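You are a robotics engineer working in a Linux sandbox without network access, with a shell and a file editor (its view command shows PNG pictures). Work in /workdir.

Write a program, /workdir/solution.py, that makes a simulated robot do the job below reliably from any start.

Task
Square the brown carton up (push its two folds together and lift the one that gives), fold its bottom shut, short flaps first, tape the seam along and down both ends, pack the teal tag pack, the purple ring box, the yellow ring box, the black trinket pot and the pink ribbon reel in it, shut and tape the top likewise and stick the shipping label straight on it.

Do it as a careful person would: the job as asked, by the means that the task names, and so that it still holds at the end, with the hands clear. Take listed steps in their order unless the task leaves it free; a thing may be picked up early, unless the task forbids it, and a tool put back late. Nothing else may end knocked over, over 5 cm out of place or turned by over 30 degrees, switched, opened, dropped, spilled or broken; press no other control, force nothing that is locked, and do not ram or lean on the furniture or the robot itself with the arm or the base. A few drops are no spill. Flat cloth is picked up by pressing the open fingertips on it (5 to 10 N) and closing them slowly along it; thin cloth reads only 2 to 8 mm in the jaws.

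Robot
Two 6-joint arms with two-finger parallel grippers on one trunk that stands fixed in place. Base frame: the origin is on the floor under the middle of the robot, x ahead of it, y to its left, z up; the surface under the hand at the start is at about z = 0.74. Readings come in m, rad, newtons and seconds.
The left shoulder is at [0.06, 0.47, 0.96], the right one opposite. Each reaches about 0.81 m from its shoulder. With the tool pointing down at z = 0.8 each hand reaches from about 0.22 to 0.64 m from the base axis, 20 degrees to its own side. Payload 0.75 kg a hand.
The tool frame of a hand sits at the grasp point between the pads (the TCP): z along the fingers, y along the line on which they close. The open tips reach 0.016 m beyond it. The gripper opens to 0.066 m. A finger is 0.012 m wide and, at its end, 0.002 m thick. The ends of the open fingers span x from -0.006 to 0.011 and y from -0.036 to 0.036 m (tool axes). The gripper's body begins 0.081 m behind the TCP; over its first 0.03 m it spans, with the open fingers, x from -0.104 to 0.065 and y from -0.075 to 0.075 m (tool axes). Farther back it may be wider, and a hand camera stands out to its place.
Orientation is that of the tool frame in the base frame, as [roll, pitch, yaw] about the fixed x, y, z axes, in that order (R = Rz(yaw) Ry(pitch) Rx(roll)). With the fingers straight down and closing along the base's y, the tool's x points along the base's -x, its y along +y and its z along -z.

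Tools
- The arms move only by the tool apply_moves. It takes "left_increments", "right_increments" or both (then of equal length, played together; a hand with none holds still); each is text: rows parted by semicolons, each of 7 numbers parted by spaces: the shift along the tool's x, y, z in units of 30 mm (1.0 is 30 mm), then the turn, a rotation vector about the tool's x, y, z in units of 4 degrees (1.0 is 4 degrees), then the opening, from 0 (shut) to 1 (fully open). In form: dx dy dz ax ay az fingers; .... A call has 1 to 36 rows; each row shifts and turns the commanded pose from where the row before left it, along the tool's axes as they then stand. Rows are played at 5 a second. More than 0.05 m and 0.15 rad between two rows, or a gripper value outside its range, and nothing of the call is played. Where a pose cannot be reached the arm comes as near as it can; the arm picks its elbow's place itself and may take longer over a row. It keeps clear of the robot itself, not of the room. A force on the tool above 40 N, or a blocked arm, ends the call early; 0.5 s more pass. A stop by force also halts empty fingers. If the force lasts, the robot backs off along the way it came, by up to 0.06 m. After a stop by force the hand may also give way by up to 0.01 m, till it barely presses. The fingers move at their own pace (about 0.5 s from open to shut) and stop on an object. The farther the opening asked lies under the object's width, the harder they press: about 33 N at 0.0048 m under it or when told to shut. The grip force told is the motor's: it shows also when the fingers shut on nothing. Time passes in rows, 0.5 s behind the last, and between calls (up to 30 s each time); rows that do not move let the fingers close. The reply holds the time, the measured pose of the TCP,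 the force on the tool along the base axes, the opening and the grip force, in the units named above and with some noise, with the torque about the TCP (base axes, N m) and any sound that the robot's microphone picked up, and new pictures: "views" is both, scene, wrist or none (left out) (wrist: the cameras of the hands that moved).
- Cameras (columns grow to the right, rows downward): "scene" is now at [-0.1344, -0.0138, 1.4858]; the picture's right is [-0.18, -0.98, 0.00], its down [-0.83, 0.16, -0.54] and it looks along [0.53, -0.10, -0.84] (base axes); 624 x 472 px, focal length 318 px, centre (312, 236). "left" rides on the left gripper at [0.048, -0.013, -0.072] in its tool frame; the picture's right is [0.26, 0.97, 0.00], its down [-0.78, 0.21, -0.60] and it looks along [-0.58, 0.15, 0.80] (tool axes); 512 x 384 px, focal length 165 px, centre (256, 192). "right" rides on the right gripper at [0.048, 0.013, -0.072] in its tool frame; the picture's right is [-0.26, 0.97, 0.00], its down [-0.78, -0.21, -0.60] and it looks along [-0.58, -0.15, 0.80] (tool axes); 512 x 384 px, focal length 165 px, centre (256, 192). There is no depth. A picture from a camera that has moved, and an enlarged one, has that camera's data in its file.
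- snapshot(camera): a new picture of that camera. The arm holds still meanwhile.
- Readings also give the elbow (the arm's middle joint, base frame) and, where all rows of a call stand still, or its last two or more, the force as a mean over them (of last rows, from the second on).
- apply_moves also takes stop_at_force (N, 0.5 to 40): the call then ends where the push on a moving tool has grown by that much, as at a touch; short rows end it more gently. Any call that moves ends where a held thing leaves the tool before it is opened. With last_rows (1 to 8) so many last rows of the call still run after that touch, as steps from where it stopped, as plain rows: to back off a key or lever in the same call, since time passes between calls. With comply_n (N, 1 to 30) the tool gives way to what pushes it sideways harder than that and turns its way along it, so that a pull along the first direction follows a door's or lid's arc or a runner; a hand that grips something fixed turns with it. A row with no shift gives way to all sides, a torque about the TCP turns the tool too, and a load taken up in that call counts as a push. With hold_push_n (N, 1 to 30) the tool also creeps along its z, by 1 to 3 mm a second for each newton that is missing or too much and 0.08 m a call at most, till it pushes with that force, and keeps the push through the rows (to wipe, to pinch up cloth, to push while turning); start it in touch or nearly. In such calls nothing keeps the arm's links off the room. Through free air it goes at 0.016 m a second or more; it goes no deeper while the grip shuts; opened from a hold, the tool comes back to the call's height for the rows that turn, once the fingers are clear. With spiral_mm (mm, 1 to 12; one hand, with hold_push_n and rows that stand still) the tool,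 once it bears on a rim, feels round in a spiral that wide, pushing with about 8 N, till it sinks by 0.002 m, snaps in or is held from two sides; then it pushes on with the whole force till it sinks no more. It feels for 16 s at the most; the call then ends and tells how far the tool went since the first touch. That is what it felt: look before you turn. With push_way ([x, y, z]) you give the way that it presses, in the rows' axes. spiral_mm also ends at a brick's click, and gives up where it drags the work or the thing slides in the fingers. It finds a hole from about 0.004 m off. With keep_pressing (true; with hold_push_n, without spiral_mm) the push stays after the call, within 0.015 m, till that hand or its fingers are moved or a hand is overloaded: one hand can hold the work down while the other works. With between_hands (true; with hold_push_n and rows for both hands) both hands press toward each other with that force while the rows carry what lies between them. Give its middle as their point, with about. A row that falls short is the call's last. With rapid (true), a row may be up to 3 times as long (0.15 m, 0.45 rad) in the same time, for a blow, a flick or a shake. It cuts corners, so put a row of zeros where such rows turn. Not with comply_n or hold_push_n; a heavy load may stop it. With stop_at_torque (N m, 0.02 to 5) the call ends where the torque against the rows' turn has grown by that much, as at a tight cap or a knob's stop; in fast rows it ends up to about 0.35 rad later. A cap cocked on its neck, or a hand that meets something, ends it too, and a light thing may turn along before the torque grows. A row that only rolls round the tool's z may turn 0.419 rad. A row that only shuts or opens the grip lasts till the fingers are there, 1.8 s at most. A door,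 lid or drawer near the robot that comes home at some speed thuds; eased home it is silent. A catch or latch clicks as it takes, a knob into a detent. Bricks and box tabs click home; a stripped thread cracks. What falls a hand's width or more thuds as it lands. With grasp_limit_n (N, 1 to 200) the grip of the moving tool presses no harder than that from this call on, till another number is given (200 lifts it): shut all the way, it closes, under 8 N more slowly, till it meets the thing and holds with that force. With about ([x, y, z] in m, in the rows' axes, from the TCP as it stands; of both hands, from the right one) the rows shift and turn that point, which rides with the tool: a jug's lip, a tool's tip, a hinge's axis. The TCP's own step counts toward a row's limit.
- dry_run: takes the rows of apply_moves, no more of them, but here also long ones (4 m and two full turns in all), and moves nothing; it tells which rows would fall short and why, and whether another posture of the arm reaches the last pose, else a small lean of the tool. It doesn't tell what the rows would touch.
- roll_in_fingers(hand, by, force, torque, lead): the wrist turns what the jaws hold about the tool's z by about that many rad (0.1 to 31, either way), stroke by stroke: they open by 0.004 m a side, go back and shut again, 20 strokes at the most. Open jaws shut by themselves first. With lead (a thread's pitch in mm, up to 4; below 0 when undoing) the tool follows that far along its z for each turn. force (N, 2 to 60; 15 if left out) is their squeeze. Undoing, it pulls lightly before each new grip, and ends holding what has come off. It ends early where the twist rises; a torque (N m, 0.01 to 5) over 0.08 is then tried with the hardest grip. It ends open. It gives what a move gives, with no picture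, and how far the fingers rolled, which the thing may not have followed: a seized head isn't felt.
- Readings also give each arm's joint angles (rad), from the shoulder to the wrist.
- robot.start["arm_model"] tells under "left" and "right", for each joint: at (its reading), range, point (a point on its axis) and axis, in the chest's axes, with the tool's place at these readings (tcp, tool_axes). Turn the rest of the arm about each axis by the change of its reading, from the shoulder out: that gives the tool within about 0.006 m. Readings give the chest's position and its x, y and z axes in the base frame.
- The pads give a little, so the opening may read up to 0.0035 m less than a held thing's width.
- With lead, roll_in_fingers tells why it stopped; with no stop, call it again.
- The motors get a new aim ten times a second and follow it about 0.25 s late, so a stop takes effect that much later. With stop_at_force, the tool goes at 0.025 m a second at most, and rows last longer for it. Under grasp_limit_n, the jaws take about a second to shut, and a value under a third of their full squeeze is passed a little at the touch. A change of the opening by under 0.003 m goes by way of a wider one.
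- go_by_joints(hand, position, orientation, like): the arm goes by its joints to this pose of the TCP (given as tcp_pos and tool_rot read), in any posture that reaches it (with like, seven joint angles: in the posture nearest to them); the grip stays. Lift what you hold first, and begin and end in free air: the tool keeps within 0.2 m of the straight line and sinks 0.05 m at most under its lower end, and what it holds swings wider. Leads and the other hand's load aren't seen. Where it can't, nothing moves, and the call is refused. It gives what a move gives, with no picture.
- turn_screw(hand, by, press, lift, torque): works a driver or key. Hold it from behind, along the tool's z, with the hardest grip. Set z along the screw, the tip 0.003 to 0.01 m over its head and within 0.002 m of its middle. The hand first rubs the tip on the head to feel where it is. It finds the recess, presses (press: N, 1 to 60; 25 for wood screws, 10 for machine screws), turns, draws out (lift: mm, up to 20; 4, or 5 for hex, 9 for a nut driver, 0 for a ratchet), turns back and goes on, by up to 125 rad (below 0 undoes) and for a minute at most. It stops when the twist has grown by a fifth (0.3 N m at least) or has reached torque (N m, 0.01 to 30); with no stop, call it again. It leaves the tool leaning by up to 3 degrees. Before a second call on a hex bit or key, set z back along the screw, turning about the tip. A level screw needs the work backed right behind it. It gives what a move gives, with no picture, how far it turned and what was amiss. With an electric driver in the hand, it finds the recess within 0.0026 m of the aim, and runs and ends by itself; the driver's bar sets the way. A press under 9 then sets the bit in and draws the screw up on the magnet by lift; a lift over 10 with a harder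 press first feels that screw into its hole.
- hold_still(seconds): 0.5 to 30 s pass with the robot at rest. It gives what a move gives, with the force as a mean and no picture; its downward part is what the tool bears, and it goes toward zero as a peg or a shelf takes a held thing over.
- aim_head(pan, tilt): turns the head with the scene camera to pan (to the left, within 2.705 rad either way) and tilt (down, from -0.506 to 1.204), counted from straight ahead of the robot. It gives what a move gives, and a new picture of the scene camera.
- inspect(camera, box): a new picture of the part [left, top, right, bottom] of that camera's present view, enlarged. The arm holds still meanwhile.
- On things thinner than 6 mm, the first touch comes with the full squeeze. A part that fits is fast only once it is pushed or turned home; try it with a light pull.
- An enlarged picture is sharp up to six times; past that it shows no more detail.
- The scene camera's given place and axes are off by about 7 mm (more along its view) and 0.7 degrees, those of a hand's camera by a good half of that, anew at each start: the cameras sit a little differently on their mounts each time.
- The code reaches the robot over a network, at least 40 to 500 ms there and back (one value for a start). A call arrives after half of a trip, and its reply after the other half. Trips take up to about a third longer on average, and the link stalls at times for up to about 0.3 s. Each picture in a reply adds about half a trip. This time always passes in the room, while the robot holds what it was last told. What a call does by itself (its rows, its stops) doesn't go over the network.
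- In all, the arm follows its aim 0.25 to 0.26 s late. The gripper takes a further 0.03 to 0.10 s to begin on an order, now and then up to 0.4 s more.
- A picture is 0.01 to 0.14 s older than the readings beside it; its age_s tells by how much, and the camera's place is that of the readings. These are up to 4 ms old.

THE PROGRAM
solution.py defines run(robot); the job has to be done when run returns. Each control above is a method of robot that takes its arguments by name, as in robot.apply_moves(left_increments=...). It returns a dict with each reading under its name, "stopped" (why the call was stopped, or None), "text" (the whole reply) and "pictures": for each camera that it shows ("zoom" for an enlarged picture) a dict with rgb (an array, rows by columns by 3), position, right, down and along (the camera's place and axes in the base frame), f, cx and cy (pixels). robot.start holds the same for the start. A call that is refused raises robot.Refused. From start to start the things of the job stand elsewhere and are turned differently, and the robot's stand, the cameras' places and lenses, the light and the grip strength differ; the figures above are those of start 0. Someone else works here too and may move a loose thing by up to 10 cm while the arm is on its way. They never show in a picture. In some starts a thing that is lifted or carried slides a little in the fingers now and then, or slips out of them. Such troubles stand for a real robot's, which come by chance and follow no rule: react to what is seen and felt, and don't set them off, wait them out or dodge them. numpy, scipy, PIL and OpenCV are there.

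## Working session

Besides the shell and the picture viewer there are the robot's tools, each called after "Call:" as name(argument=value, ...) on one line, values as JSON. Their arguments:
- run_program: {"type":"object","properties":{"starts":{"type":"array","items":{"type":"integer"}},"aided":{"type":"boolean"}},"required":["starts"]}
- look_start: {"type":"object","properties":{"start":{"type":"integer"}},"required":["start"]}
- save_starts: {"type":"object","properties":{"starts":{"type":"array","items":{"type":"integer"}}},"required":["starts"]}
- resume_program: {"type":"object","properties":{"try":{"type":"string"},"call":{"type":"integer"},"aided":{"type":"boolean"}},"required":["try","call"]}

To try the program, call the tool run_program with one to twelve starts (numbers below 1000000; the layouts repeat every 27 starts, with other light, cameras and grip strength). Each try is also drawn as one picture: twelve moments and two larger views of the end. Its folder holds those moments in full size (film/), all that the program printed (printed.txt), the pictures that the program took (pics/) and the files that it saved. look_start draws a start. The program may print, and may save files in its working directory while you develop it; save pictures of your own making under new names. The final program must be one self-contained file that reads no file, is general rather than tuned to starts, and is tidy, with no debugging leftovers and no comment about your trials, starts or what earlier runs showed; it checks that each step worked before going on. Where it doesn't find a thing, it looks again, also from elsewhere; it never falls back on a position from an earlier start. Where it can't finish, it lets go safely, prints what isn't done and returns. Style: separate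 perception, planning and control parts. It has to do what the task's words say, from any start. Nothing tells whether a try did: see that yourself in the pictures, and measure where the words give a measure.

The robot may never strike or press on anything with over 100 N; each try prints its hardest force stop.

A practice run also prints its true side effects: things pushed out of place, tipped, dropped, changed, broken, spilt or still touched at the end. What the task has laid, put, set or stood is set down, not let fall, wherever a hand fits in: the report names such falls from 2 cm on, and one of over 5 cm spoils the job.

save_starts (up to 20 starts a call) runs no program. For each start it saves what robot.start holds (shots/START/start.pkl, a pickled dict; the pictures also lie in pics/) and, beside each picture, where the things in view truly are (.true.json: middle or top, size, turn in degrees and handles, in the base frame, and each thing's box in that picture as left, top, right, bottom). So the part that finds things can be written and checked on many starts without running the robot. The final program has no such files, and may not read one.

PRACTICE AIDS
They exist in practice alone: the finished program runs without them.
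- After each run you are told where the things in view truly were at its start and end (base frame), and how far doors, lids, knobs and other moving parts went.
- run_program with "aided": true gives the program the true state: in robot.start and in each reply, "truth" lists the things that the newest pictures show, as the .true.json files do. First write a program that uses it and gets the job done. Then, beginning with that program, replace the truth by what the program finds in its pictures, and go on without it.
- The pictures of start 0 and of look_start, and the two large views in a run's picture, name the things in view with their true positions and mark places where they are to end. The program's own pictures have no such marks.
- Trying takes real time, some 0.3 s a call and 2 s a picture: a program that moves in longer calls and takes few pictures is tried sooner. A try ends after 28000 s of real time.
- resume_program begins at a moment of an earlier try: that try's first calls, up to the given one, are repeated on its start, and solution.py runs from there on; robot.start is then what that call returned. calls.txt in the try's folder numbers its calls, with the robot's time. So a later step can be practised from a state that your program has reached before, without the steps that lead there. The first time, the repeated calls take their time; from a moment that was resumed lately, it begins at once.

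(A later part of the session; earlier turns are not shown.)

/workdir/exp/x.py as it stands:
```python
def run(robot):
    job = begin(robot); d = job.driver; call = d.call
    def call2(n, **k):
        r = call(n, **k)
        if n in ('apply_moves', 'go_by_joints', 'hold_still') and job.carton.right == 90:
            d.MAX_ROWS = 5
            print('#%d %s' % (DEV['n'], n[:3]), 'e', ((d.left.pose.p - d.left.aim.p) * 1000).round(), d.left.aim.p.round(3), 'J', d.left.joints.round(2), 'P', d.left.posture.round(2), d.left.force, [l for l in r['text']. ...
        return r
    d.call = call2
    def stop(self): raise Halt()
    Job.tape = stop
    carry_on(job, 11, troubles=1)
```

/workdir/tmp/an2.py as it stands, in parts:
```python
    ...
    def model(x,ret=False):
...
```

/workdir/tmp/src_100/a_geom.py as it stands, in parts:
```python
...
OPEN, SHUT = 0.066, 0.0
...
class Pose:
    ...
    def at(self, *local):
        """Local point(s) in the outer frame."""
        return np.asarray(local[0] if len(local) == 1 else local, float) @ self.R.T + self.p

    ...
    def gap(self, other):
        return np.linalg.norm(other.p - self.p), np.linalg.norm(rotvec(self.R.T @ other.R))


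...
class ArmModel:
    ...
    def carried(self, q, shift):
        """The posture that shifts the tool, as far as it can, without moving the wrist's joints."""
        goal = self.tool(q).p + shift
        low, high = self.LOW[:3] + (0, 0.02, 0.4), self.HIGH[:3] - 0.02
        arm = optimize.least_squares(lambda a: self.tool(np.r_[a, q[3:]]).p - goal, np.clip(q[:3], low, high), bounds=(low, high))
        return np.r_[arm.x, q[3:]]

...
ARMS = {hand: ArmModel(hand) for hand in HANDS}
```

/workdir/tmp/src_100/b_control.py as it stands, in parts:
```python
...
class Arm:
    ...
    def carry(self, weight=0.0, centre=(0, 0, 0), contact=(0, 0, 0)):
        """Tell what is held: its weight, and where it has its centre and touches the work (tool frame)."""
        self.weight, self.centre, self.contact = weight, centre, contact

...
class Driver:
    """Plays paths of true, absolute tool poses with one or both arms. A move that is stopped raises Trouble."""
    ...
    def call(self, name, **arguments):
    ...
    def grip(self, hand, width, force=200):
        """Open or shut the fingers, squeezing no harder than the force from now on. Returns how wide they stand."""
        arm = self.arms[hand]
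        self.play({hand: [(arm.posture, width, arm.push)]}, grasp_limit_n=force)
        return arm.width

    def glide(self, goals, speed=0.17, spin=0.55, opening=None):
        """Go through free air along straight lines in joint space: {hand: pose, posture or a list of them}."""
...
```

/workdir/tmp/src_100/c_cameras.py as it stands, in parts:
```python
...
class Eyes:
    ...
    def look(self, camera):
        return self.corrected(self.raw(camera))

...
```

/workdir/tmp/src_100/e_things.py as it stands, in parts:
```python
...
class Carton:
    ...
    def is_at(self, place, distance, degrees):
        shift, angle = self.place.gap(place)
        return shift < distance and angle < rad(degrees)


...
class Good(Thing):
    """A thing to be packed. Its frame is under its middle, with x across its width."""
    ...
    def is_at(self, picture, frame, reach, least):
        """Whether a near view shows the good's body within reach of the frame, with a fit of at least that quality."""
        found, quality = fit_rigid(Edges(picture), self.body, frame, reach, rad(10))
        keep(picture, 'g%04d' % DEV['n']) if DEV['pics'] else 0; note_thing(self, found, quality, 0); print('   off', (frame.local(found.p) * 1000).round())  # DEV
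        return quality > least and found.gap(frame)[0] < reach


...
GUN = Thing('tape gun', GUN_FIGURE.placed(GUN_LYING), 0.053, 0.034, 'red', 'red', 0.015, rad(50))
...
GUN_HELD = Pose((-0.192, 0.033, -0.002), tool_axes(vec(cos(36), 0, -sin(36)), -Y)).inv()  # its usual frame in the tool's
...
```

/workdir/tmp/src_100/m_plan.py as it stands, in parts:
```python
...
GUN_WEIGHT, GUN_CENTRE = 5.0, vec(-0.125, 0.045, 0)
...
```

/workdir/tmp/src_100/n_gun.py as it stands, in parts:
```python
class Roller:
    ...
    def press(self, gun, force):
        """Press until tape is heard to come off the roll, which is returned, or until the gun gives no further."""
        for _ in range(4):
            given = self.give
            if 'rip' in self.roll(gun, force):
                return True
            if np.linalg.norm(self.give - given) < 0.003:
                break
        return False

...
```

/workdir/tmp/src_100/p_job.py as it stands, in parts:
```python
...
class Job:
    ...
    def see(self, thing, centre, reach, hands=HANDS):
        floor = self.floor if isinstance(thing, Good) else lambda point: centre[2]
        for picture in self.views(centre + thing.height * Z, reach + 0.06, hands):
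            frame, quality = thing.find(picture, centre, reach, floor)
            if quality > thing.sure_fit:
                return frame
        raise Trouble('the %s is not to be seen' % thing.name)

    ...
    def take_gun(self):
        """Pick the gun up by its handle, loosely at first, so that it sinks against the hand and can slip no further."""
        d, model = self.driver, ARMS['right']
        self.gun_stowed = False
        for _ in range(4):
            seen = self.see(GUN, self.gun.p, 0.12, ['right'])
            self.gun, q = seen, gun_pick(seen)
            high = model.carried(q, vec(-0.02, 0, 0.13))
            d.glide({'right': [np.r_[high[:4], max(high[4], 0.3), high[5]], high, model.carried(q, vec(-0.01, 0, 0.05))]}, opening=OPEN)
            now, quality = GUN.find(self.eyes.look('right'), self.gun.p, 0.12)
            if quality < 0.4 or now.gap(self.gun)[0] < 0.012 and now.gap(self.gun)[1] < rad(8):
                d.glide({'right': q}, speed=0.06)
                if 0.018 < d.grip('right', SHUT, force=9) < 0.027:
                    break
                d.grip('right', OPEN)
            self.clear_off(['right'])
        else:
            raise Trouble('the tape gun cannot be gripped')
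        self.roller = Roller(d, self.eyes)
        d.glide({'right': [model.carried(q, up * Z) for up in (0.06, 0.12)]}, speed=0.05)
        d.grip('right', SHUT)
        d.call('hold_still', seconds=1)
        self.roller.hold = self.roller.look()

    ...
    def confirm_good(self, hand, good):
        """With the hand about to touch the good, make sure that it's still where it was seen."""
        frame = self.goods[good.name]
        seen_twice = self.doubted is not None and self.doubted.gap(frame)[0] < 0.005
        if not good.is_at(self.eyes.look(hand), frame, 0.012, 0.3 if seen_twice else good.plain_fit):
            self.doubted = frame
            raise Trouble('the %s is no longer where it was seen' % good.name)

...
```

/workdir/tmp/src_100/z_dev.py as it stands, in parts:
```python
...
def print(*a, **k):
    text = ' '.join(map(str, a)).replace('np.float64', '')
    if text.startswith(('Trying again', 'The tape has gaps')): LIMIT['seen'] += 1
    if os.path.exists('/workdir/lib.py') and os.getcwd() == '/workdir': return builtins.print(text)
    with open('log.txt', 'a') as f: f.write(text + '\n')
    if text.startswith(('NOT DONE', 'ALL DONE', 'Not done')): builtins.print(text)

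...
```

```bash
cd /workdir && cat src/b_control.py; ls -t exp | head -5; cat exp/all.py; cat build.py
```

```text
# ======================================================================================
# Control: absolute moves on top of the robot's incremental rows
# ======================================================================================

class Arm:
    """One arm's state: where it is meant to be and what its motors were last told."""

    PLAY = vec(0.005, 0.011, 0.0085, 0.004, 0.0035, 0.006)  # how far each joint trails, by friction
    STIFFNESS = vec(80, 250, 250, 50, 80, 30)  # N m / rad
    PUSH_STEP = 4.0  # N a row

    def __init__(self, hand, reading):
        self.hand, self.model = hand, ARMS[hand]
        self.offsets = np.zeros(6)  # true joint angles less their readings
        self.lead = np.zeros(6)
        self.push = np.zeros(3)  # the force that the tool is to exert
        self.strain = np.zeros(6)  # what the joints are told beyond their place for that force
        self.opening = OPEN
        self.carry()
        self.read(reading)
        self.anchor(1.0, self.joints)

    def carry(self, weight=0.0, centre=(0, 0, 0), contact=(0, 0, 0)):
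        """Tell what is held: its weight, and where it has its centre and touches the work (tool frame)."""
        self.weight, self.centre, self.contact = weight, centre, contact

    def read(self, reading):
        self.read_joints = self.model.from_reading(reading[self.hand + '_joint angles'])
        self.width = reading[self.hand + '_gripper_width']
        self.force = np.array(reading[self.hand + '_ft_force'])  # DEV

    @property
    def joints(self):
        return self.read_joints + self.offsets

    @property
    def pose(self):
        return self.model.tool(self.joints)

    @property
    def aim(self):
        return self.model.tool(self.posture)

    @property
    def lag(self):
        """How far the tool stands from where it is meant to be."""
        return self.pose.gap(self.aim)[0]

    def nearest(self, pose):
        """The posture for the pose that the joints have the shortest way to, or None."""
        return min((q for q in self.model.postures(pose) if self.model.margin(q) > 0),
                   key=lambda q: np.abs(q - self.posture).sum(), default=None)

    def anchor(self, share, posture=None):
        """Take it that the present command stands for a posture this much nearer to the measured one."""
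        posture = self.posture if posture is None else posture
        self.posture = self.model.solve(self.model.tool(posture).toward(self.pose, share), self.joints)
        if self.posture is None:
            self.posture = self.joints
        self.command = self.model.tool(self.told(self.posture))

    def told(self, posture):
        """The joint angles that the motors have to be told for a posture."""
        return posture - self.offsets + self.lead + self.strain

    def halt(self):
        """Take it that the motors are told to stay where they are, as after a stop."""
        self.lead, self.strain, self.push = np.zeros(6), np.zeros(6), np.zeros(3)
        self.anchor(1.0)

    def set_offsets(self, offsets):
        self.posture, self.offsets = self.posture + offsets - self.offsets, offsets

    def plan(self, poses):
        """The postures along the poses; raises where one is out of reach.

        Where the wrist comes nearly straight, the joints go evenly from the posture before to the one after.
        """
        postures, skipped = [self.posture], 0
        for k, pose in enumerate(poses):
            last = postures[-1]
            q = self.model.solve(pose, last)
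            if q is not None and abs(q[4]) < self.model.STRAIGHT and k < len(poses) - 1:
                skipped += 1
                continue
            if q is None or self.model.margin(q) < min(0, self.model.margin(self.posture)):
                raise Trouble('the %s hand cannot reach %s' % (self.hand, pose))
            postures += [last + (q - last) * (i + 1) / (skipped + 1) for i in range(skipped + 1)]
            skipped = 0
        return postures[1:]

    def route(self, points):
        """The legs (see ArmModel.legs) through poses or postures; raises where one is out of reach."""
        legs = [(self.posture, False)]
        for goal in self.model.chain(points) if isinstance(points[0], Pose) else points:
            if goal is None or self.model.margin(goal) < min(0, self.model.margin(self.posture)):
                raise Trouble('the %s hand cannot reach %s' % (self.hand, points[-1]))
            legs += self.model.legs(legs[-1][0], goal)
        return legs[1:]

    def row(self, posture, opening, push):
        """The increment that takes the arm to the posture, each joint led by its play."""
        self.lead = np.clip(self.lead + 8 * (posture - self.posture), -self.PLAY, self.PLAY)
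        change = push - self.push
        self.push = self.push + change * min(1.0, self.PUSH_STEP / max(np.linalg.norm(change), 1e-9))
        self.strain = sum(self.model.torques(posture, force, point) / self.STIFFNESS
                          for force, point in ((self.push, self.contact), (self.weight * Z, self.centre)))
        step = self.command.inv() @ self.model.tool(self.told(posture))
        shift, angle = Pose().gap(step)
        step = Pose().toward(step, 1 / max(1, shift / 0.049, angle / 0.147))
        self.posture, self.command, self.opening = posture, self.command @ step, opening
        values = [*(step.p / 0.03), *(rotvec(step.R) / rad(4)), np.clip(opening / OPEN, 0, 1)]
        return ' '.join('%.4f' % v for v in values)


class Driver:
    """Plays paths of true, absolute tool poses with one or both arms. A move that is stopped raises Trouble."""

    ROW_TIME, MAX_ROWS = 0.2, 36
    JOINT_STEP = 0.18  # rad; the most that a joint turns in a row
    ASTRAY = 0.07  # m; no contact holds a hand that far from its aim

    def __init__(self, robot):
        self.robot = robot
        self.arms = {hand: Arm(hand, robot.start) for hand in HANDS}
        self.left, self.right = self.arms['left'], self.arms['right']
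        self.heard = ''  # the sounds of the last move
        self.reading = robot.start  # DEV

    def call(self, name, **arguments):
        try:
            reply = getattr(self.robot, name)(**arguments)
        except self.robot.Refused as refusal:
            raise Trouble('%s was refused: %s' % (name, refusal))
        if 'left_joint angles' in reply:
            self.reading = reply  # DEV
            for arm in self.arms.values():
                arm.read(reply)
        return reply

    def play(self, paths, free=(), **options):
        """Play {hand: [(posture, opening, push), ...]}, one a row.

        The hands in `free` touch nothing at the end, so their miss there corrects later commands.
        """
        easing = max((math.ceil(np.linalg.norm(self.arms[hand].push) / Arm.PUSH_STEP) for hand in free), default=0)
        paths = {hand: [(self.arms[hand].posture, self.arms[hand].opening, path[0][2])] * easing + path
                 for hand, path in paths.items()}
        count = max(max(len(path), math.ceil(np.linalg.norm(path[-1][2] - self.arms[hand].push) / Arm.PUSH_STEP))
                    for hand, path in paths.items())
        self.heard = ''
        for first in range(0, count, self.MAX_ROWS):
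            rows = range(first, min(count, first + self.MAX_ROWS))
            texts = {hand + '_increments': '; '.join(self.arms[hand].row(*path[min(k, len(path) - 1)]) for k in rows)
                     for hand, path in paths.items()}
            reply = self.call('apply_moves', views='none', **texts, **options)
            self.heard += ''.join(line for line in reply['text'].splitlines() if line.startswith('heard'))
            astray = 'out of reach' in reply['text'] or any(self.arms[hand].lag > self.ASTRAY for hand in paths)
            if astray or reply['stopped']: print('  ASTRAY #%d' % DEV['n'], rows, {h: (self.arms[h].posture.round(2), self.arms[h].joints.round(2), self.arms[h].pose.p.round(3), self.arms[h].force) for h in paths}, [l for l in reply['text'].splitlines() if 'reach' in l], [f.name + str(f.lineno) for f in __import__('traceback').extract_stack()[-5:-1]])  # DEV
            if reply['stopped'] or astray:
                for hand in paths:
                    self.arms[hand].halt()
                raise Trouble('a move ended early: %s' % (reply['stopped'] or 'the arm did not follow'))
        if any(self.arms[hand].lag > 0.012 for hand in free):
            self.call('hold_still', seconds=0.5)
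        for hand in free:
            arm = self.arms[hand]
            if arm.lag > 0.018: print('  MISS', hand, round(arm.lag, 3), arm.aim.p, arm.pose.p)  # DEV
            arm.anchor(0.6 if arm.lag < 0.02 else 1.0)

    def move(self, goals, speed=0.12, spin=0.55, rest=0, push=None, **options):
        """Move the hands in step along straight legs: {hand: pose or [pose or (pose, opening), ...]}."""
        legs = {}
        for hand, points in goals.items():
            opening, legs[hand] = self.arms[hand].opening, []
            for point in points if isinstance(points, list) else [points]:
                pose, opening = point if isinstance(point, tuple) else (point, opening)
                legs[hand].append((pose, opening))
        steps = {hand: [] for hand in goals}
        last = {hand: self.arms[hand].aim for hand in goals}
        for k in range(max(len(leg) for leg in legs.values())):
            now = {hand: leg[min(k, len(leg) - 1)] for hand, leg in legs.items()}
            gaps = [last[hand].gap(pose) for hand, (pose, _) in now.items()]
            rows = max(1, *(math.ceil(max(d / speed, a / spin) / self.ROW_TIME - 1e-6) for d, a in gaps))
            for hand, (pose, opening) in now.items():
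                steps[hand] += [(last[hand].toward(pose, (i + 1) / rows), opening) for i in range(rows)]
                last[hand] = pose
        plans = {hand: [self.arms[hand].posture, *self.arms[hand].plan([pose for pose, _ in path])] for hand, path in steps.items()}
        swings = np.max([np.abs(np.diff(plan, axis=0)).max(1) for plan in plans.values()], 0)
        shares = [(k, (i + 1) / parts) for k, parts in enumerate(1 + (swings // self.JOINT_STEP).astype(int)) for i in range(parts)]
        self.play({hand: [(plan[k] + (plan[k + 1] - plan[k]) * share, steps[hand][k][1], (push or {}).get(hand, np.zeros(3)))
                          for k, share in shares + shares[-1:] * rest] for hand, plan in plans.items()}, **options)

    def go(self, goals, **options):
        """Like move, for paths that end in free air."""
        self.move(goals, free=tuple(goals), **options)

    def grip(self, hand, width, force=200):
        """Open or shut the fingers, squeezing no harder than the force from now on. Returns how wide they stand."""
        arm = self.arms[hand]
        self.play({hand: [(arm.posture, width, arm.push)]}, grasp_limit_n=force)
        return arm.width

    def glide(self, goals, speed=0.17, spin=0.55, opening=None):
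        """Go through free air along straight lines in joint space: {hand: pose, posture or a list of them}."""
        routes = {hand: self.arms[hand].route(points if isinstance(points, list) else [points]) for hand, points in goals.items()}
        while any(routes.values()):
            paths = {}
            for hand, route in routes.items():
                arm = self.arms[hand]
                if route and route[0][1]:
                    self.swing(hand, route.pop(0)[0])
                width = arm.opening if opening is None else opening[hand] if isinstance(opening, dict) else opening
                q = arm.posture
                while route and not route[0][1]:
                    stop = route.pop(0)[0]
                    fine = [arm.model.tool(q + (stop - q) * s) for s in np.linspace(0, 1, 21)]
                    seconds = 20 * max(max(d / speed, a / spin) for d, a in map(Pose.gap, fine, fine[1:]))
                    rows = max(1, math.ceil(max(seconds, np.abs(stop - q).max() / (2 * spin)) / self.ROW_TIME))
                    paths.setdefault(hand, []).extend((q + (stop - q) * (i + 1) / rows, width, np.zeros(3)) for i in range(rows))
                    q = stop
            self.play(paths, free=tuple(paths))

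    def swing(self, hand, posture):
        """Go to a posture by the robot's own joint move, which unlike rows can take the wrist through the straight."""
        arm = self.arms[hand]
        joints = arm.told(posture)
        pose = arm.model.tool(joints)
        reply = self.call('go_by_joints', hand=hand, position=pose.p.tolist(), like=arm.model.to_reading(joints),
                          orientation=Rotation.from_matrix(pose.R).as_euler('xyz').tolist())
        if reply['stopped']:
            arm.halt()
            raise Trouble('a move ended early: %s' % reply['stopped'])
        arm.anchor(1.0)
x.py
tr_drag.py
l1.py
g2.py
all.py
def run(robot):
    carry_on(begin(robot), 13, troubles=5)
#!/usr/bin/env python3
"""build.py exp/x.py [runs/NNN/ck_tag.pkl]  -> solution.py (dev build)"""
import sys,glob,base64
src=''.join(open(f).read() for f in sorted(glob.glob('/workdir/src/*.py')))
res=None
if len(sys.argv)>2:
    res=base64.b64encode(open(glob.glob(sys.argv[2])[0],'rb').read()).decode()
src+='\nRESUME = %r\n'%res+open(sys.argv[1]).read()
open('/workdir/solution.py','w').write(src)
compile(src,'solution.py','exec')
```

```bash
cd /workdir && awk '$1>475 && $1<505' runs/100_start94/calls.txt | awk '{printf "%s:%s:%s ", $1,$2,substr($4,1,4)}'; cat > exp/lift.py <<'EOF'
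FORCE = 16
def run(robot):
    d = Driver(robot); model = ARMS['right']
    d.right.opening = SHUT
    print('width', d.right.width, robot.start['right_grasp_force'])
    print('grip', d.grip('right', SHUT, force=FORCE), d.reading['right_grasp_force'])
    q = d.right.posture
    d.right.carry(GUN_WEIGHT, GUN_HELD.at(GUN_CENTRE), GUN_HELD.p)
    try:
        d.glide({'right': [model.carried(q, up * Z) for up in (0.06, 0.12)]}, speed=0.05)
        print('lifted', d.right.width, d.reading['right_grasp_force'])
        for _ in range(3):
            d.call('hold_still', seconds=1); d.call('snapshot', camera='right')
            print(d.right.width, d.reading['right_grasp_force'])
        d.call('inspect', camera='scene', box=[380,120,624,304])
    except Trouble as t:
        print(t, d.right.width, d.reading['text'])
EOF
./build.py exp/lift.py
```

```text
476:946.6:appl 477:947.9:appl 478:949.7:appl 479:951.5:appl 480:953.6:appl 481:959.2:appl 482:959.3:insp 483:960.7:insp 484:968.9:appl 485:970.2:appl 486:970.2:snap 487:972.0:appl 488:975.8:appl 489:980.4:appl 490:981.4:appl 491:989.2:appl 492:991.7:appl 493:992.7:hold 494:994.7:appl 495:994.8:insp 496:995.7:insp 497:999.9:insp 498:1004.0:insp 499:1012.2:appl 500:1013.0:appl 501:1013.0:snap 502:1014.8:appl 503:1018.5:appl 504:1021.9:appl 
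```

Call:
resume_program(try="100_start91", call=511)

```text
start 91: the program ran to its end; ended at 1038 s after 2 calls; force stops 0; side effects: carton back top is still touched; carton front top is still touched; picture: runs/101_start91/film.png
truly, at the start (base frame, m): brown carton middle [0.37, -0.15, 0.742], turned -64.0 degrees; teal tag pack middle [0.326, 0.082, 0.76], turned 176.0 degrees; brown carton inside top [0.334, -0.168, 0.818], turned -64.0 degrees; purple ring box middle [0.388, 0.249, 0.768], turned 176.0 degrees; yellow ring box middle [0.288, 0.256, 0.768], turned 176.0 degrees; black trinket pot middle [0.381, 0.162, 0.771], turned 176.0 degrees; pink ribbon reel middle [0.282, 0.169, 0.761], turned 176.0 degrees; shipping label middle [0.57, 0.075, 0.815], turned -117.0 degrees; black work board middle [0.332, 0.168, 0.744], turned 176.0 degrees; yellow t-shirt middle [0.536, 0.249, 0.773]; label feeder middle [0.593, 0.063, 0.777], turned -117.0 degrees; brown carton left bottom flap middle [0.282, -0.154, 0.748], turned to 0.0 degrees (shut 90.0, open 0.0); brown carton left wall middle [0.354, -0.119, 0.748], turned to 2.0 degrees (shut 90.0, open 0.0); brown carton front bottom flap middle [0.294, -0.187, 0.742], turned to 0.0 degrees (shut 90.0, open 0.0); brown carton left top flap middle [0.426, -0.084, 0.748], turned to 0.0 degrees (shut 90.0, open 0.0); brown carton front top flap middle [0.445, -0.113, 0.742], turned to 0.0 degrees (shut 90.0, open 0.0)
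truly, at the end (base frame, m): brown carton middle [0.384, -0.018, 0.787], turned -2.0 degrees; teal tag pack middle [0.387, -0.066, 0.755], turned 88.0 degrees; brown carton inside top [0.381, -0.095, 0.748], turned -2.0 degrees; purple ring box middle [0.333, -0.054, 0.767], turned 179.0 degrees; yellow ring box middle [0.331, -0.131, 0.767], turned 179.0 degrees; black trinket pot middle [0.444, -0.051, 0.77], turned 173.0 degrees; pink ribbon reel middle [0.428, -0.137, 0.76], turned 169.0 degrees; shipping label middle [0.57, 0.075, 0.815], turned -117.0 degrees; brown carton left top flap middle [0.311, -0.091, 0.829], turned to 89.7 degrees (shut 90.0, open 0.0); brown carton left wall middle [0.273, -0.091, 0.787], turned to 87.4 degrees (shut 90.0, open 0.0); brown carton front top flap middle [0.383, -0.056, 0.834], turned to 89.2 degrees (shut 90.0, open 0.0); brown carton back top flap middle [0.386, -0.134, 0.834], turned to 89.1 degrees (shut 90.0, open 0.0); brown carton left bottom flap middle [0.311, -0.091, 0.745], turned to 89.7 degrees (shut 90.0, open 0.0); red tape gun middle [0.414, -0.642, 0.769], turned 22.0 degrees; brown carton back wall middle [0.385, -0.172, 0.787], turned to 92.6 degrees (shut 90.0, open 0.0); teal t-shirt middle [0.541, -0.767, 0.771]
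truly, parts that move: brown carton left bottom flap turns from 90 (shut) to 0 (open) degrees: 0 at the start, -45.1 to 120.9 on the way, 89.7 at the end; brown carton left wall turns from 90 (shut) to 0 (open) degrees: 2 at the start, 2 to 135 on the way, 87.4 at the end; brown carton front bottom flap turns from 90 (shut) to 0 (open) degrees: 0 at the start, -68.1 to 90.7 on the way, 90 at the end; brown carton left top flap turns from 90 (shut) to 0 (open) degrees: 0 at the start, -58.9 to 119.8 on the way, 89.7 at the end; brown carton front top flap turns from 90 (shut) to 0 (open) degrees: 0 at the start, -102.6 to 90.5 on the way, 89.2 at the end; brown carton back top flap turns from 90 (shut) to 0 (open) degrees: 0 at the start, -99.9 to 90.3 on the way, 89.1 at the end; brown carton back wall turns from 90 (shut) to 0 (open) degrees: 178 at the start, 45 to 178 on the way, 92.6 at the end; brown carton back bottom flap turns from 90 (shut) to 0 (open) degrees: 0 at the start, -97.5 to 90.3 on the way, 90 at the end
```

```bash
cd /workdir && cp tmp/final_100.py solution.py; cat runs/101_start91/printed.txt | cut -c1-300
```

```text
(no output)
```

```bash
cd /workdir && ls runs/101_start91; cat runs/101_start91/log.txt | cut -c1-300 | head -30; tail -3 runs/101_start91/calls.txt
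```

```text
calls.txt
film
film.png
log.txt
printed.txt
solution.py
width 0.022 9.8
grip 0.0219 16.6
  ASTRAY #0 range(0, 14) {'right': (array([-0.61, -0.08,  2.62,  2.14,  0.4 ,  0.44]), array([-0.61, -0.06,  2.61,  2.18,  0.41,  0.43]), array([ 0.383, -0.615,  0.886]), array([-1.1,  0.9,  1.9]))} [] ['_run_code88', '<module>74', 'run2834', 'glide464']
a move ended early: stopped in row 14 (right hand): the held thing left the tool; the commanded pose is now the measured one 0.0001 time: 1038.5
left_tcp_pos: [0.3026, -0.0865, 0.8514]
left_tool_rot: [3.112, 0.796, 2.281]
left_ft_force: [-1.2, 3.0, 5.0]
left_moment: [-0.01, -0.01, 0.01]
left_gripper_width: 0.0661
left_grasp_force: 0.0
left_joint angles: [1.26, 0.651, 0.0, 1.529, -0.976, 0.375, 1.232]
left_elbow: [0.1299, 0.2525, 1.1626]
right_tcp_pos: [0.3827, -0.6151, 0.8851]
right_tool_rot: [2.901, -0.85, 0.146]
right_ft_force: [-1.1, 0.9, 1.9]
right_moment: [0.03, -0.01, 0.01]
right_gripper_width: 0.0001
right_grasp_force: 25.8
right_joint angles: [-0.607, -0.056, 0.0, 2.609, 2.176, 0.407, 0.428]
right_elbow: [0.0943, -0.4939, 1.2601]
right joints allow a turn about the tool's z of: [2.618, -3.491]
chest position: [-0.0002, 0.0002, 0.9601]
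chest axes: [[1.0, 0.0, 0.0001], [0.0, 1.0, -0.0001], [-0.0001, 0.0001, 1.0]]
head pan, tilt: [-0.12, 0.878]
stopped in row 14 (right hand): the held thing left the tool; the commanded pose is now the measured one
511 1033.5 s apply_moves
512 1034.8 s apply_moves
513 1038.5 s apply_moves
```

```bash
cd /workdir
sed -n 870,990p src/p_job.py
```

```text
            d.glide({hand: arm.nearest(over(grip, 0.09))})
        d.move({hand: grip}, speed=0.06)
        self.let_go(self.goods[good.name], OPEN)

    def put_in(self, good, grip, way):
        d, model = self.driver, ARMS['right']
        self.take('right', good, grip, [])
        d.glide({'right': [model.carried(d.right.posture, (way[0].p[2] - d.right.aim.p[2]) * Z), model.start_for(way)]})
        d.go({'right': way[1]})
        self.check_grip()
        d.move({'right': way[2:]}, speed=0.05)
        self.show('set', ['right'])  # DEV
        slot = self.carton.place @ Pose((*SLOTS[good.name][:2], 0.008))
        self.let_go(slot, d.right.width + 0.009)
        d.go({'right': way[1]})
        inside = good.is_at(self.eyes.look('right'), slot, 0.025, 0.28)
        d.go({'right': way[0]})
        self.park(['right'])
        if not inside:
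            raise Trouble('the %s is not seen in the carton' % good.name)
        del self.goods[good.name]
        return True

    # ---- The label ----

    def stick_label(self):
        carton = self.see_carton()
        goal = carton.mouth @ LABEL_SPOT
        picture = self.eyes.zoom(goal.p, 0.15)
        label, quality = LABEL.find(picture, goal.p, 0.05, lambda point: goal.p[2])
        if self.peeled:
            self.driver.glide({'left': ARMS['left'].start_for([label_held(goal, 36, up=0.1), label_held(goal, 0)])})
            self.lay_label()
        elif quality > 0.4 and self.pressed and label_shade(picture, label) < 0.25:
            askew = abs(deg(wrap(label.yaw - goal.yaw, math.pi)))
            print('The label lies %.0f degrees askew, %.0f mm from its spot.' % (askew, 1000 * label.gap(goal)[0]))
            return askew < 8
        elif quality > 0.4:
            self.press_label(Pose(label.p, goal.R))
        elif not carton.is_at(self.closing, 0.04, 15):
            self.carry(carton, 0 * Z, -10, 60, 0.02)
        else:
            self.take_label()
            self.lay_label()
        return False

    def take_label(self):
        """Pinch the end that stands out from the feeder and draw the label off."""
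        d = self.driver
        label = self.label = self.see(LABEL, self.label.p, 0.12)
        grip = label_nip(label)
        course = [*(grip.backed(0.07).shifted(up * Z) for up in (0.1, 0.03)), grip, label_held(self.carton.mouth @ LABEL_SPOT, 0)]
        d.glide({'left': ARMS['left'].chain(course)[:2]}, opening=0.024)
        d.go({'left': grip.backed(0.055).shifted(-0.01 * Z)})
        now, quality = LABEL.find(self.eyes.zoom(label.p, 0.1), label.p, 0.02, lambda point: label.p[2])
        if quality < 0.3 or now.gap(label)[0] > 0.012:
            raise Trouble('the label is no longer where it was seen')
        d.go({'left': grip.backed(0.03).shifted(-0.008 * Z)}, speed=0.06)
        d.go({'left': grip}, speed=0.04)
        self.show('at label', ['left'])  # DEV
        d.move({'left': [(label_nip(label, 0, 0.002), 0.01), (label_held(label, 0), SHUT)]}, speed=0.03, rest=3)
        self.show('pinched', ['left']); print('  ', T('shipping label'))  # DEV
        self.peeled = True
        d.go({'left': [label_nip(label, 0.02, 0.018), label_nip(label, 0.04, 0.07), label_nip(label, 0.1, 0.12)]}, speed=0.05)
        now, quality = LABEL.find(self.eyes.zoom(label.p, 0.1), label.p, 0.02, lambda point: label.p[2])
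        if quality > 0.6 and now.gap(label)[0] < 0.008:
            self.peeled = False
            raise Trouble('the label is still on the feeder')

    def lay_label(self):
        """Lay the label flat from its far edge on, and draw the fingers from under it while the other hand holds it."""
        d, goal = self.driver, self.carton.mouth @ LABEL_SPOT
        d.go({'left': label_held(goal, 36, up=0.05)})
        d.glide({'right': label_press(goal, 0.05, 0.13).shifted(-0.06 * Y)}, opening=0.04)
        self.confirm_carton()
        self.snap('hanging')  # DEV
        d.go({'left': label_held(goal, 36, up=0.012)}, speed=0.06)
        d.move({'left': [label_held(goal, droop, 37 - droop / 2) for droop in (34, 26, 18, 10, 2, -3)]}, speed=0.03, rest=1)
        self.snap('laid')  # DEV
        d.go({'right': label_press(goal, 0.035, 0.02)})
        d.move({'right': label_press(goal, 0.035)}, speed=0.04)
        d.move({'right': label_press(goal, 0.035)}, push={'right': -8 * Z}, rest=2)
        self.peeled = False
        opened = d.left.aim.shifted(0.006 * d.left.aim.R[:, 1])
        d.move({'left': (opened, 0.012)}, speed=0.02, rest=2)
        self.snap('opened')  # DEV
        d.go({'left': [opened.shifted(goal.R @ vec(-back, 0, up)) for back, up in ((0.024, 0.002), (0.04, 0.025), (0.05, 0.06))]}, speed=0.04)
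        self.snap('withdrawn')  # DEV
        self.clear_off(['left'])
        self.press_label(goal)

    def press_label(self, label):
        """Dab the label down all over; rubbing would drag the carton along."""
        d = self.driver
        if not d.right.push.any():
            d.glide({'right': [label_press(label, 0.046, up) for up in (0.12, 0.05)]})
        for opening, along in ((0.02, np.linspace(0.046, -0.046, 5)), (0.054, np.linspace(-0.046, 0.046, 5))):
            for x in along:
                d.go({'right': [d.right.aim.shifted(0.012 * Z), (label_press(label, x, 0.012), opening)]}, rest=1)
                d.move({'right': label_press(label, x)}, speed=0.04)
                d.move({'right': label_press(label, x)}, push={'right': -8 * Z}, rest=1)
            self.snap('pressed')  # DEV
        d.go({'right': d.right.aim.shifted(0.02 * Z)})
        self.pressed = True
        self.clear_off()


def run(robot):
    job = Job(robot)
    steps = job.steps()
    for k, (name, step, rounds) in enumerate(steps):
        if not job.persist(step, rounds):
            print('Not done: %s.' % '; '.join(name for name, _, _ in steps[k:]))
            break
    else:
        print('The carton is packed, taped and labelled.')
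    job.withdraw()
```

```bash
cd /workdir && python3 - <<'EOF'
import sys; sys.path.insert(0,'tmp'); from ed import *
sub('P',"""        if not good.is_at(self.eyes.look(hand), frame, 0.012, 0.3 if seen_twice else good.plain_fit):
""","""        reach, least = (0.02, 0.3) if seen_twice else (0.012, good.plain_fit)
        if not good.is_at(self.eyes.look(hand), frame, reach, least):
""")
sub('P',"""        for _ in range(4):
            seen = self.see(GUN""","""        for slack in (0.012, 0.012, 0.016, 0.02):
            seen = self.see(GUN""")
sub('P',"now.gap(self.gun)[0] < 0.012 and","now.gap(self.gun)[0] < slack and")
EOF
for s in 90; do ls runs/100_start$s/pics/*.png | xargs -n1 basename | sed 's/.png//; s/_right/r/; s/_left/l/; s/_zoom/z/' | tr '\n' ' '; echo; echo; done
```

```text
000l 000r 000_scene 001_scene 004l 005r 009l 010r 013l 014r 018l 019r 023l 024r 028l 029r 031z 032z 033z 034z 036z 037z 038z 039z 040z 041z 042z 043z 044z 045z 050z 061z 068z 085z 087z 101z 104z 112z 115z 123z 126z 145z 146z 148z 157z 159z 173z 174z 175z 177z 186z 188z 217z 218z 223r 229r 234r 236r 238r 240r 242r 244r 246r 248r 250r 252r 255r 257r 261r 263r 265r 272r 274r 276r 278r 280r 282r 285r 287r 289r 291r 305z 311z 324z 325z 328r 330z 331z 336z 350z 357z 371z 372z 373z 376z 382z 384z 398z 399z 400z 403l 413z 414z 417r 426r 430z 431z 434l 443z 444z 447r 450z 451z 454r 463r 466z 467z 470l 480z 481z 484r 493r 496z 497z 501l 510z 511z 514r 523r 527z 528z 531l 540z 541z 544r 553r 557z 559z 568z 571z 579z 581z 615z 616z 620r 626r 631r 633r 635r 637r 639r 641r 643r 645r 647r 649r 653r 655r 657r 663r 665r 667r 669r 671r 673r 675r 678r 680r 682r 684r 699z 700z 702r 705z 706z 707z 709z 711l 717z 722z 725z 769z 770z 
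```

```bash
cd /workdir && P=runs/100_start90/pics; ./mont.py tmp/m.png 4 0.7 $P/157_zoom.png $P/159_zoom.png $P/173_zoom.png $P/175_zoom.png $P/186_zoom.png $P/305_zoom.png $P/311_zoom.png $P/324_zoom.png;  awk '$1>138 && $1<165' runs/100_start90/calls.txt | awk '{printf "%s:%s:%s ", $1,$2,substr($4,1,4)}'; sed -n '/^def long_flap_push/,/^def top_pin/p' src/m_plan.py;  sed -n '/^def wedge/,/^def /p' src/m_plan.py
```

```text
139:266.9:appl 140:268.3:appl 141:269.8:appl 142:276.8:appl 143:277.0:insp 144:278.0:insp 145:279.6:insp 146:287.2:appl 147:287.4:insp 148:289.1:appl 149:297.0:appl 150:302.5:appl 151:304.8:appl 152:306.1:appl 153:313.1:appl 154:313.2:insp 155:320.7:appl 156:320.9:insp 157:322.2:appl 158:323.5:appl 159:325.2:appl 160:326.3:appl 161:327.6:appl 162:329.4:appl 163:333.3:appl 164:334.9:appl def long_flap_push(mouth, hand, angle, out=0.0, up=0.0):
    """Open finger tips on the outside of the hand's long flap."""
    side = SIDE[hand]
    spot = vec(0, side * (0.0755 + out - 0.058 * sin(angle) + 0.004 * cos(angle)), up + 0.058 * cos(angle) + 0.004 * sin(angle))
    return mouth @ tip_at(spot, leaning(np.interp(angle, (55, 90), (70, 52)), -90 * side, -90), x=0.004)


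def wedge(mouth, up):
    """The right hand between the edges of the short flaps, in the half that the left flap doesn't cover."""
    return mouth @ tip_at(vec(0, -0.035, up), leaning(10, 90, 90))


def straddle(mouth, up, toward=-45):
    """The left hand with a finger on each long flap, near the robot's end."""
    return mouth @ lowest_at(vec(-0.075, 0, 0.005 + up), leaning(45, toward, -90), OPEN)


def top_pin(mouth, up):
def wedge(mouth, up):
    """The right hand between the edges of the short flaps, in the half that the left flap doesn't cover."""
    return mouth @ tip_at(vec(0, -0.035, up), leaning(10, 90, 90))


def straddle(mouth, up, toward=-45):
```

View /workdir/tmp/m.png

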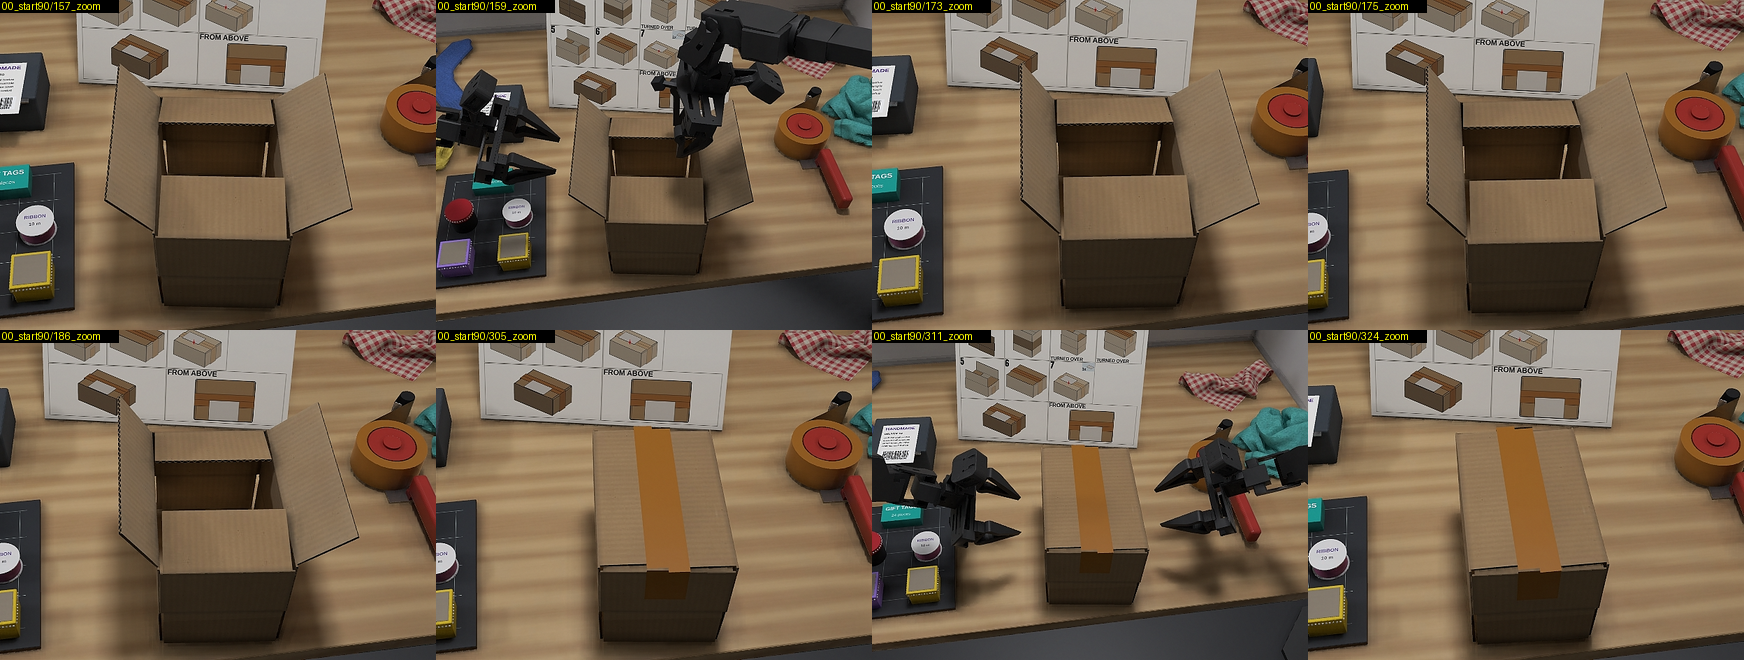

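```bash
cd /workdir && ./final.py && grep -n -E "DEV|trial|truth|open\(|pickle|imwrite|TODO|earlier|layout" solution.py | head -20; grep -c "print(" solution.py; grep -n "print(" solution.py; sed -n 1,40p solution.py; grep -n "  # " solution.py | cut -c1-170 | sed 's/^\([0-9]*\):.*  # /\1: /' | head -80
```

```text
undefined set()
used once ['__add__', '__matmul__', '__repr__']
2615 lines; longest 165 [1049, 1050, 1053, 1240, 1900, 1902, 1945, 1952, 2084, 2099, 2320, 2334, 2587]
641:        trials = np.tile(values, (len(options), 1))
642:        trials[:, index] = options
644:        return trials[np.argmax([self.rough(trial) for trial in trials] - 0.6 * offs ** 2)]
979:    trials = [vec(shift, 0, 0, -twist * swing, rise, swing) for shift in (-0.005, 0, 0.005, 0.01) for twist in (0, 0.5, 1)
981:    match.solve(sorted(trials, key=match.rough)[-5:])
6
1707:                print('Trying again, as %s.' % trouble)
1742:                print('Withdrawing again, as %s.' % trouble)
2294:            print('The tape has gaps on the %s.' % ' and the '.join(bare))
2541:            print('The label lies %.0f degrees askew, %.0f mm from its spot.' % (askew, 1000 * label.gap(goal)[0]))
2611:            print('Not done: %s.' % '; '.join(name for name, _, _ in steps[k:]))
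2614:        print('The carton is packed, taped and labelled.')
"""Square a flat carton up, shut and tape its bottom, pack it, shut and tape its top and label it.

Geometry    frames and the arms' kinematics.
Perception  calibrates cameras and joints against one another, then finds things by laying wire figures on edges.
Planning    gives the hands' poses for each action, from where the things were found.
Control     plays absolute paths and pushes on the soft arms, and guides the tape gun's roller by the hand's camera.
The job     goes through the steps; each looks at the work, takes the next action and looks again.
"""

import itertools
import math

import cv2
import numpy as np
from scipy import ndimage, optimize, sparse, spatial
from scipy.spatial.transform import Rotation

# ======================================================================================
# Geometry and kinematics
# ======================================================================================

X, Y, Z = np.eye(3)
HANDS = ('left', 'right')
TABLE = 0.74
OPEN, SHUT = 0.066, 0.0
rad, deg = math.radians, math.degrees


class Trouble(Exception):
    """A step could not be done."""


def vec(*values):
    return np.array(values, float)


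def sin(degrees):
    return math.sin(rad(degrees))


140: rad; bent less, the wrist's two rolls cannot be told apart
263: points along the robot's forearms and hands
363: (camera, its pose as given, joint readings)
365: hand: (joint readings, a point of the tool, its true height)
419: for each camera, what gives the table its usual colour
684: of the long and the short walls
685: amid the upper creases, from amid the walls
714: of the walls' middle
864: how far the thing may be from the patch, and turned from the base axes
898: more than its body fits where it isn't
899: that leave it the same
917: from the label on it
932: the gun's frame, from the table under its hub
969: its usual frame in the tool's
990: from the TCP to the finger tips
1047: how much the left hand's spots have to come toward it
1049: gives the left hand room to lean over
1089: x, y and lean
1155: so that the finger's side meets the flap's middle
1197: how far it slides forward in the fingers between being lifted and laid down
1277: N; the goods crack under the full squeeze
1352: from the mouth
1380: how far each joint trails, by friction
1381: N m / rad
1382: N a row
1386: true joint angles less their readings
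1388: the force that the tool is to exert
1389: what the joints are told beyond their place for that force
1491: rad; the most that a joint turns in a row
1492: m; no contact holds a hand that far from its aim
1498: the sounds of the last move
1612: the gun's frame in the tool's, when it touches nothing
1613: how far the pressed roller has given way from there
1614: how far the arm trails its aim at the roller
1615: how far the face that it presses on lies from where it's expected
1678: by name, the frames of those that are not yet packed
1680: how far the tape gun has been laid out of the way
1681: False from going for the tape gun until it's laid back
1682: while the tape gun is held
1683: while a good is held: the hand, the good and the grip that it was taken with
1684: where the last look before a grip did not show the good
1685: how often the upper short flaps have been folded far in
1686: whether the left hand holds the label
1687: whether the label has been pressed down
1712: ---- Getting out of the way, and looking ----
1817: ---- Squaring the carton up ----
1871: so near its shoulder, the arm is stiff
2043: ---- Shutting and taping ----
2068: from the head, 30 degrees look much like 74
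2297: ---- Turning the carton over and packing it ----
2305: either way up it has the same outline, but only its bottom is taped
2529: ---- The label ----
```

```bash
cd /workdir && diff -r tmp/src_100 src; diff tmp/final_100.py solution.py; ls runs | tail -3
```

```text
diff -r tmp/src_100/p_job.py src/p_job.py
514c514
<         for _ in range(4):
---
>         for slack in (0.012, 0.012, 0.016, 0.02):
520c520
<             if quality < 0.4 or now.gap(self.gun)[0] < 0.012 and now.gap(self.gun)[1] < rad(8):
---
>             if quality < 0.4 or now.gap(self.gun)[0] < slack and now.gap(self.gun)[1] < rad(8):
842c842,843
<         if not good.is_at(self.eyes.look(hand), frame, 0.012, 0.3 if seen_twice else good.plain_fit):
---
>         reach, least = (0.02, 0.3) if seen_twice else (0.012, good.plain_fit)
>         if not good.is_at(self.eyes.look(hand), frame, reach, least):
2160c2160
<         for _ in range(4):
---
>         for slack in (0.012, 0.012, 0.016, 0.02):
2166c2166
<             if quality < 0.4 or now.gap(self.gun)[0] < 0.012 and now.gap(self.gun)[1] < rad(8):
---
>             if quality < 0.4 or now.gap(self.gun)[0] < slack and now.gap(self.gun)[1] < rad(8):
2479c2479,2480
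<         if not good.is_at(self.eyes.look(hand), frame, 0.012, 0.3 if seen_twice else good.plain_fit):
---
>         reach, least = (0.02, 0.3) if seen_twice else (0.012, good.plain_fit)
>         if not good.is_at(self.eyes.look(hand), frame, reach, least):
100_start97
100_start98
101_start91
```

```bash
cd /workdir && cp solution.py tmp/final_102.py && rm -rf tmp/src_102 && cp -r src tmp/src_102
```

```text
(no output)
```

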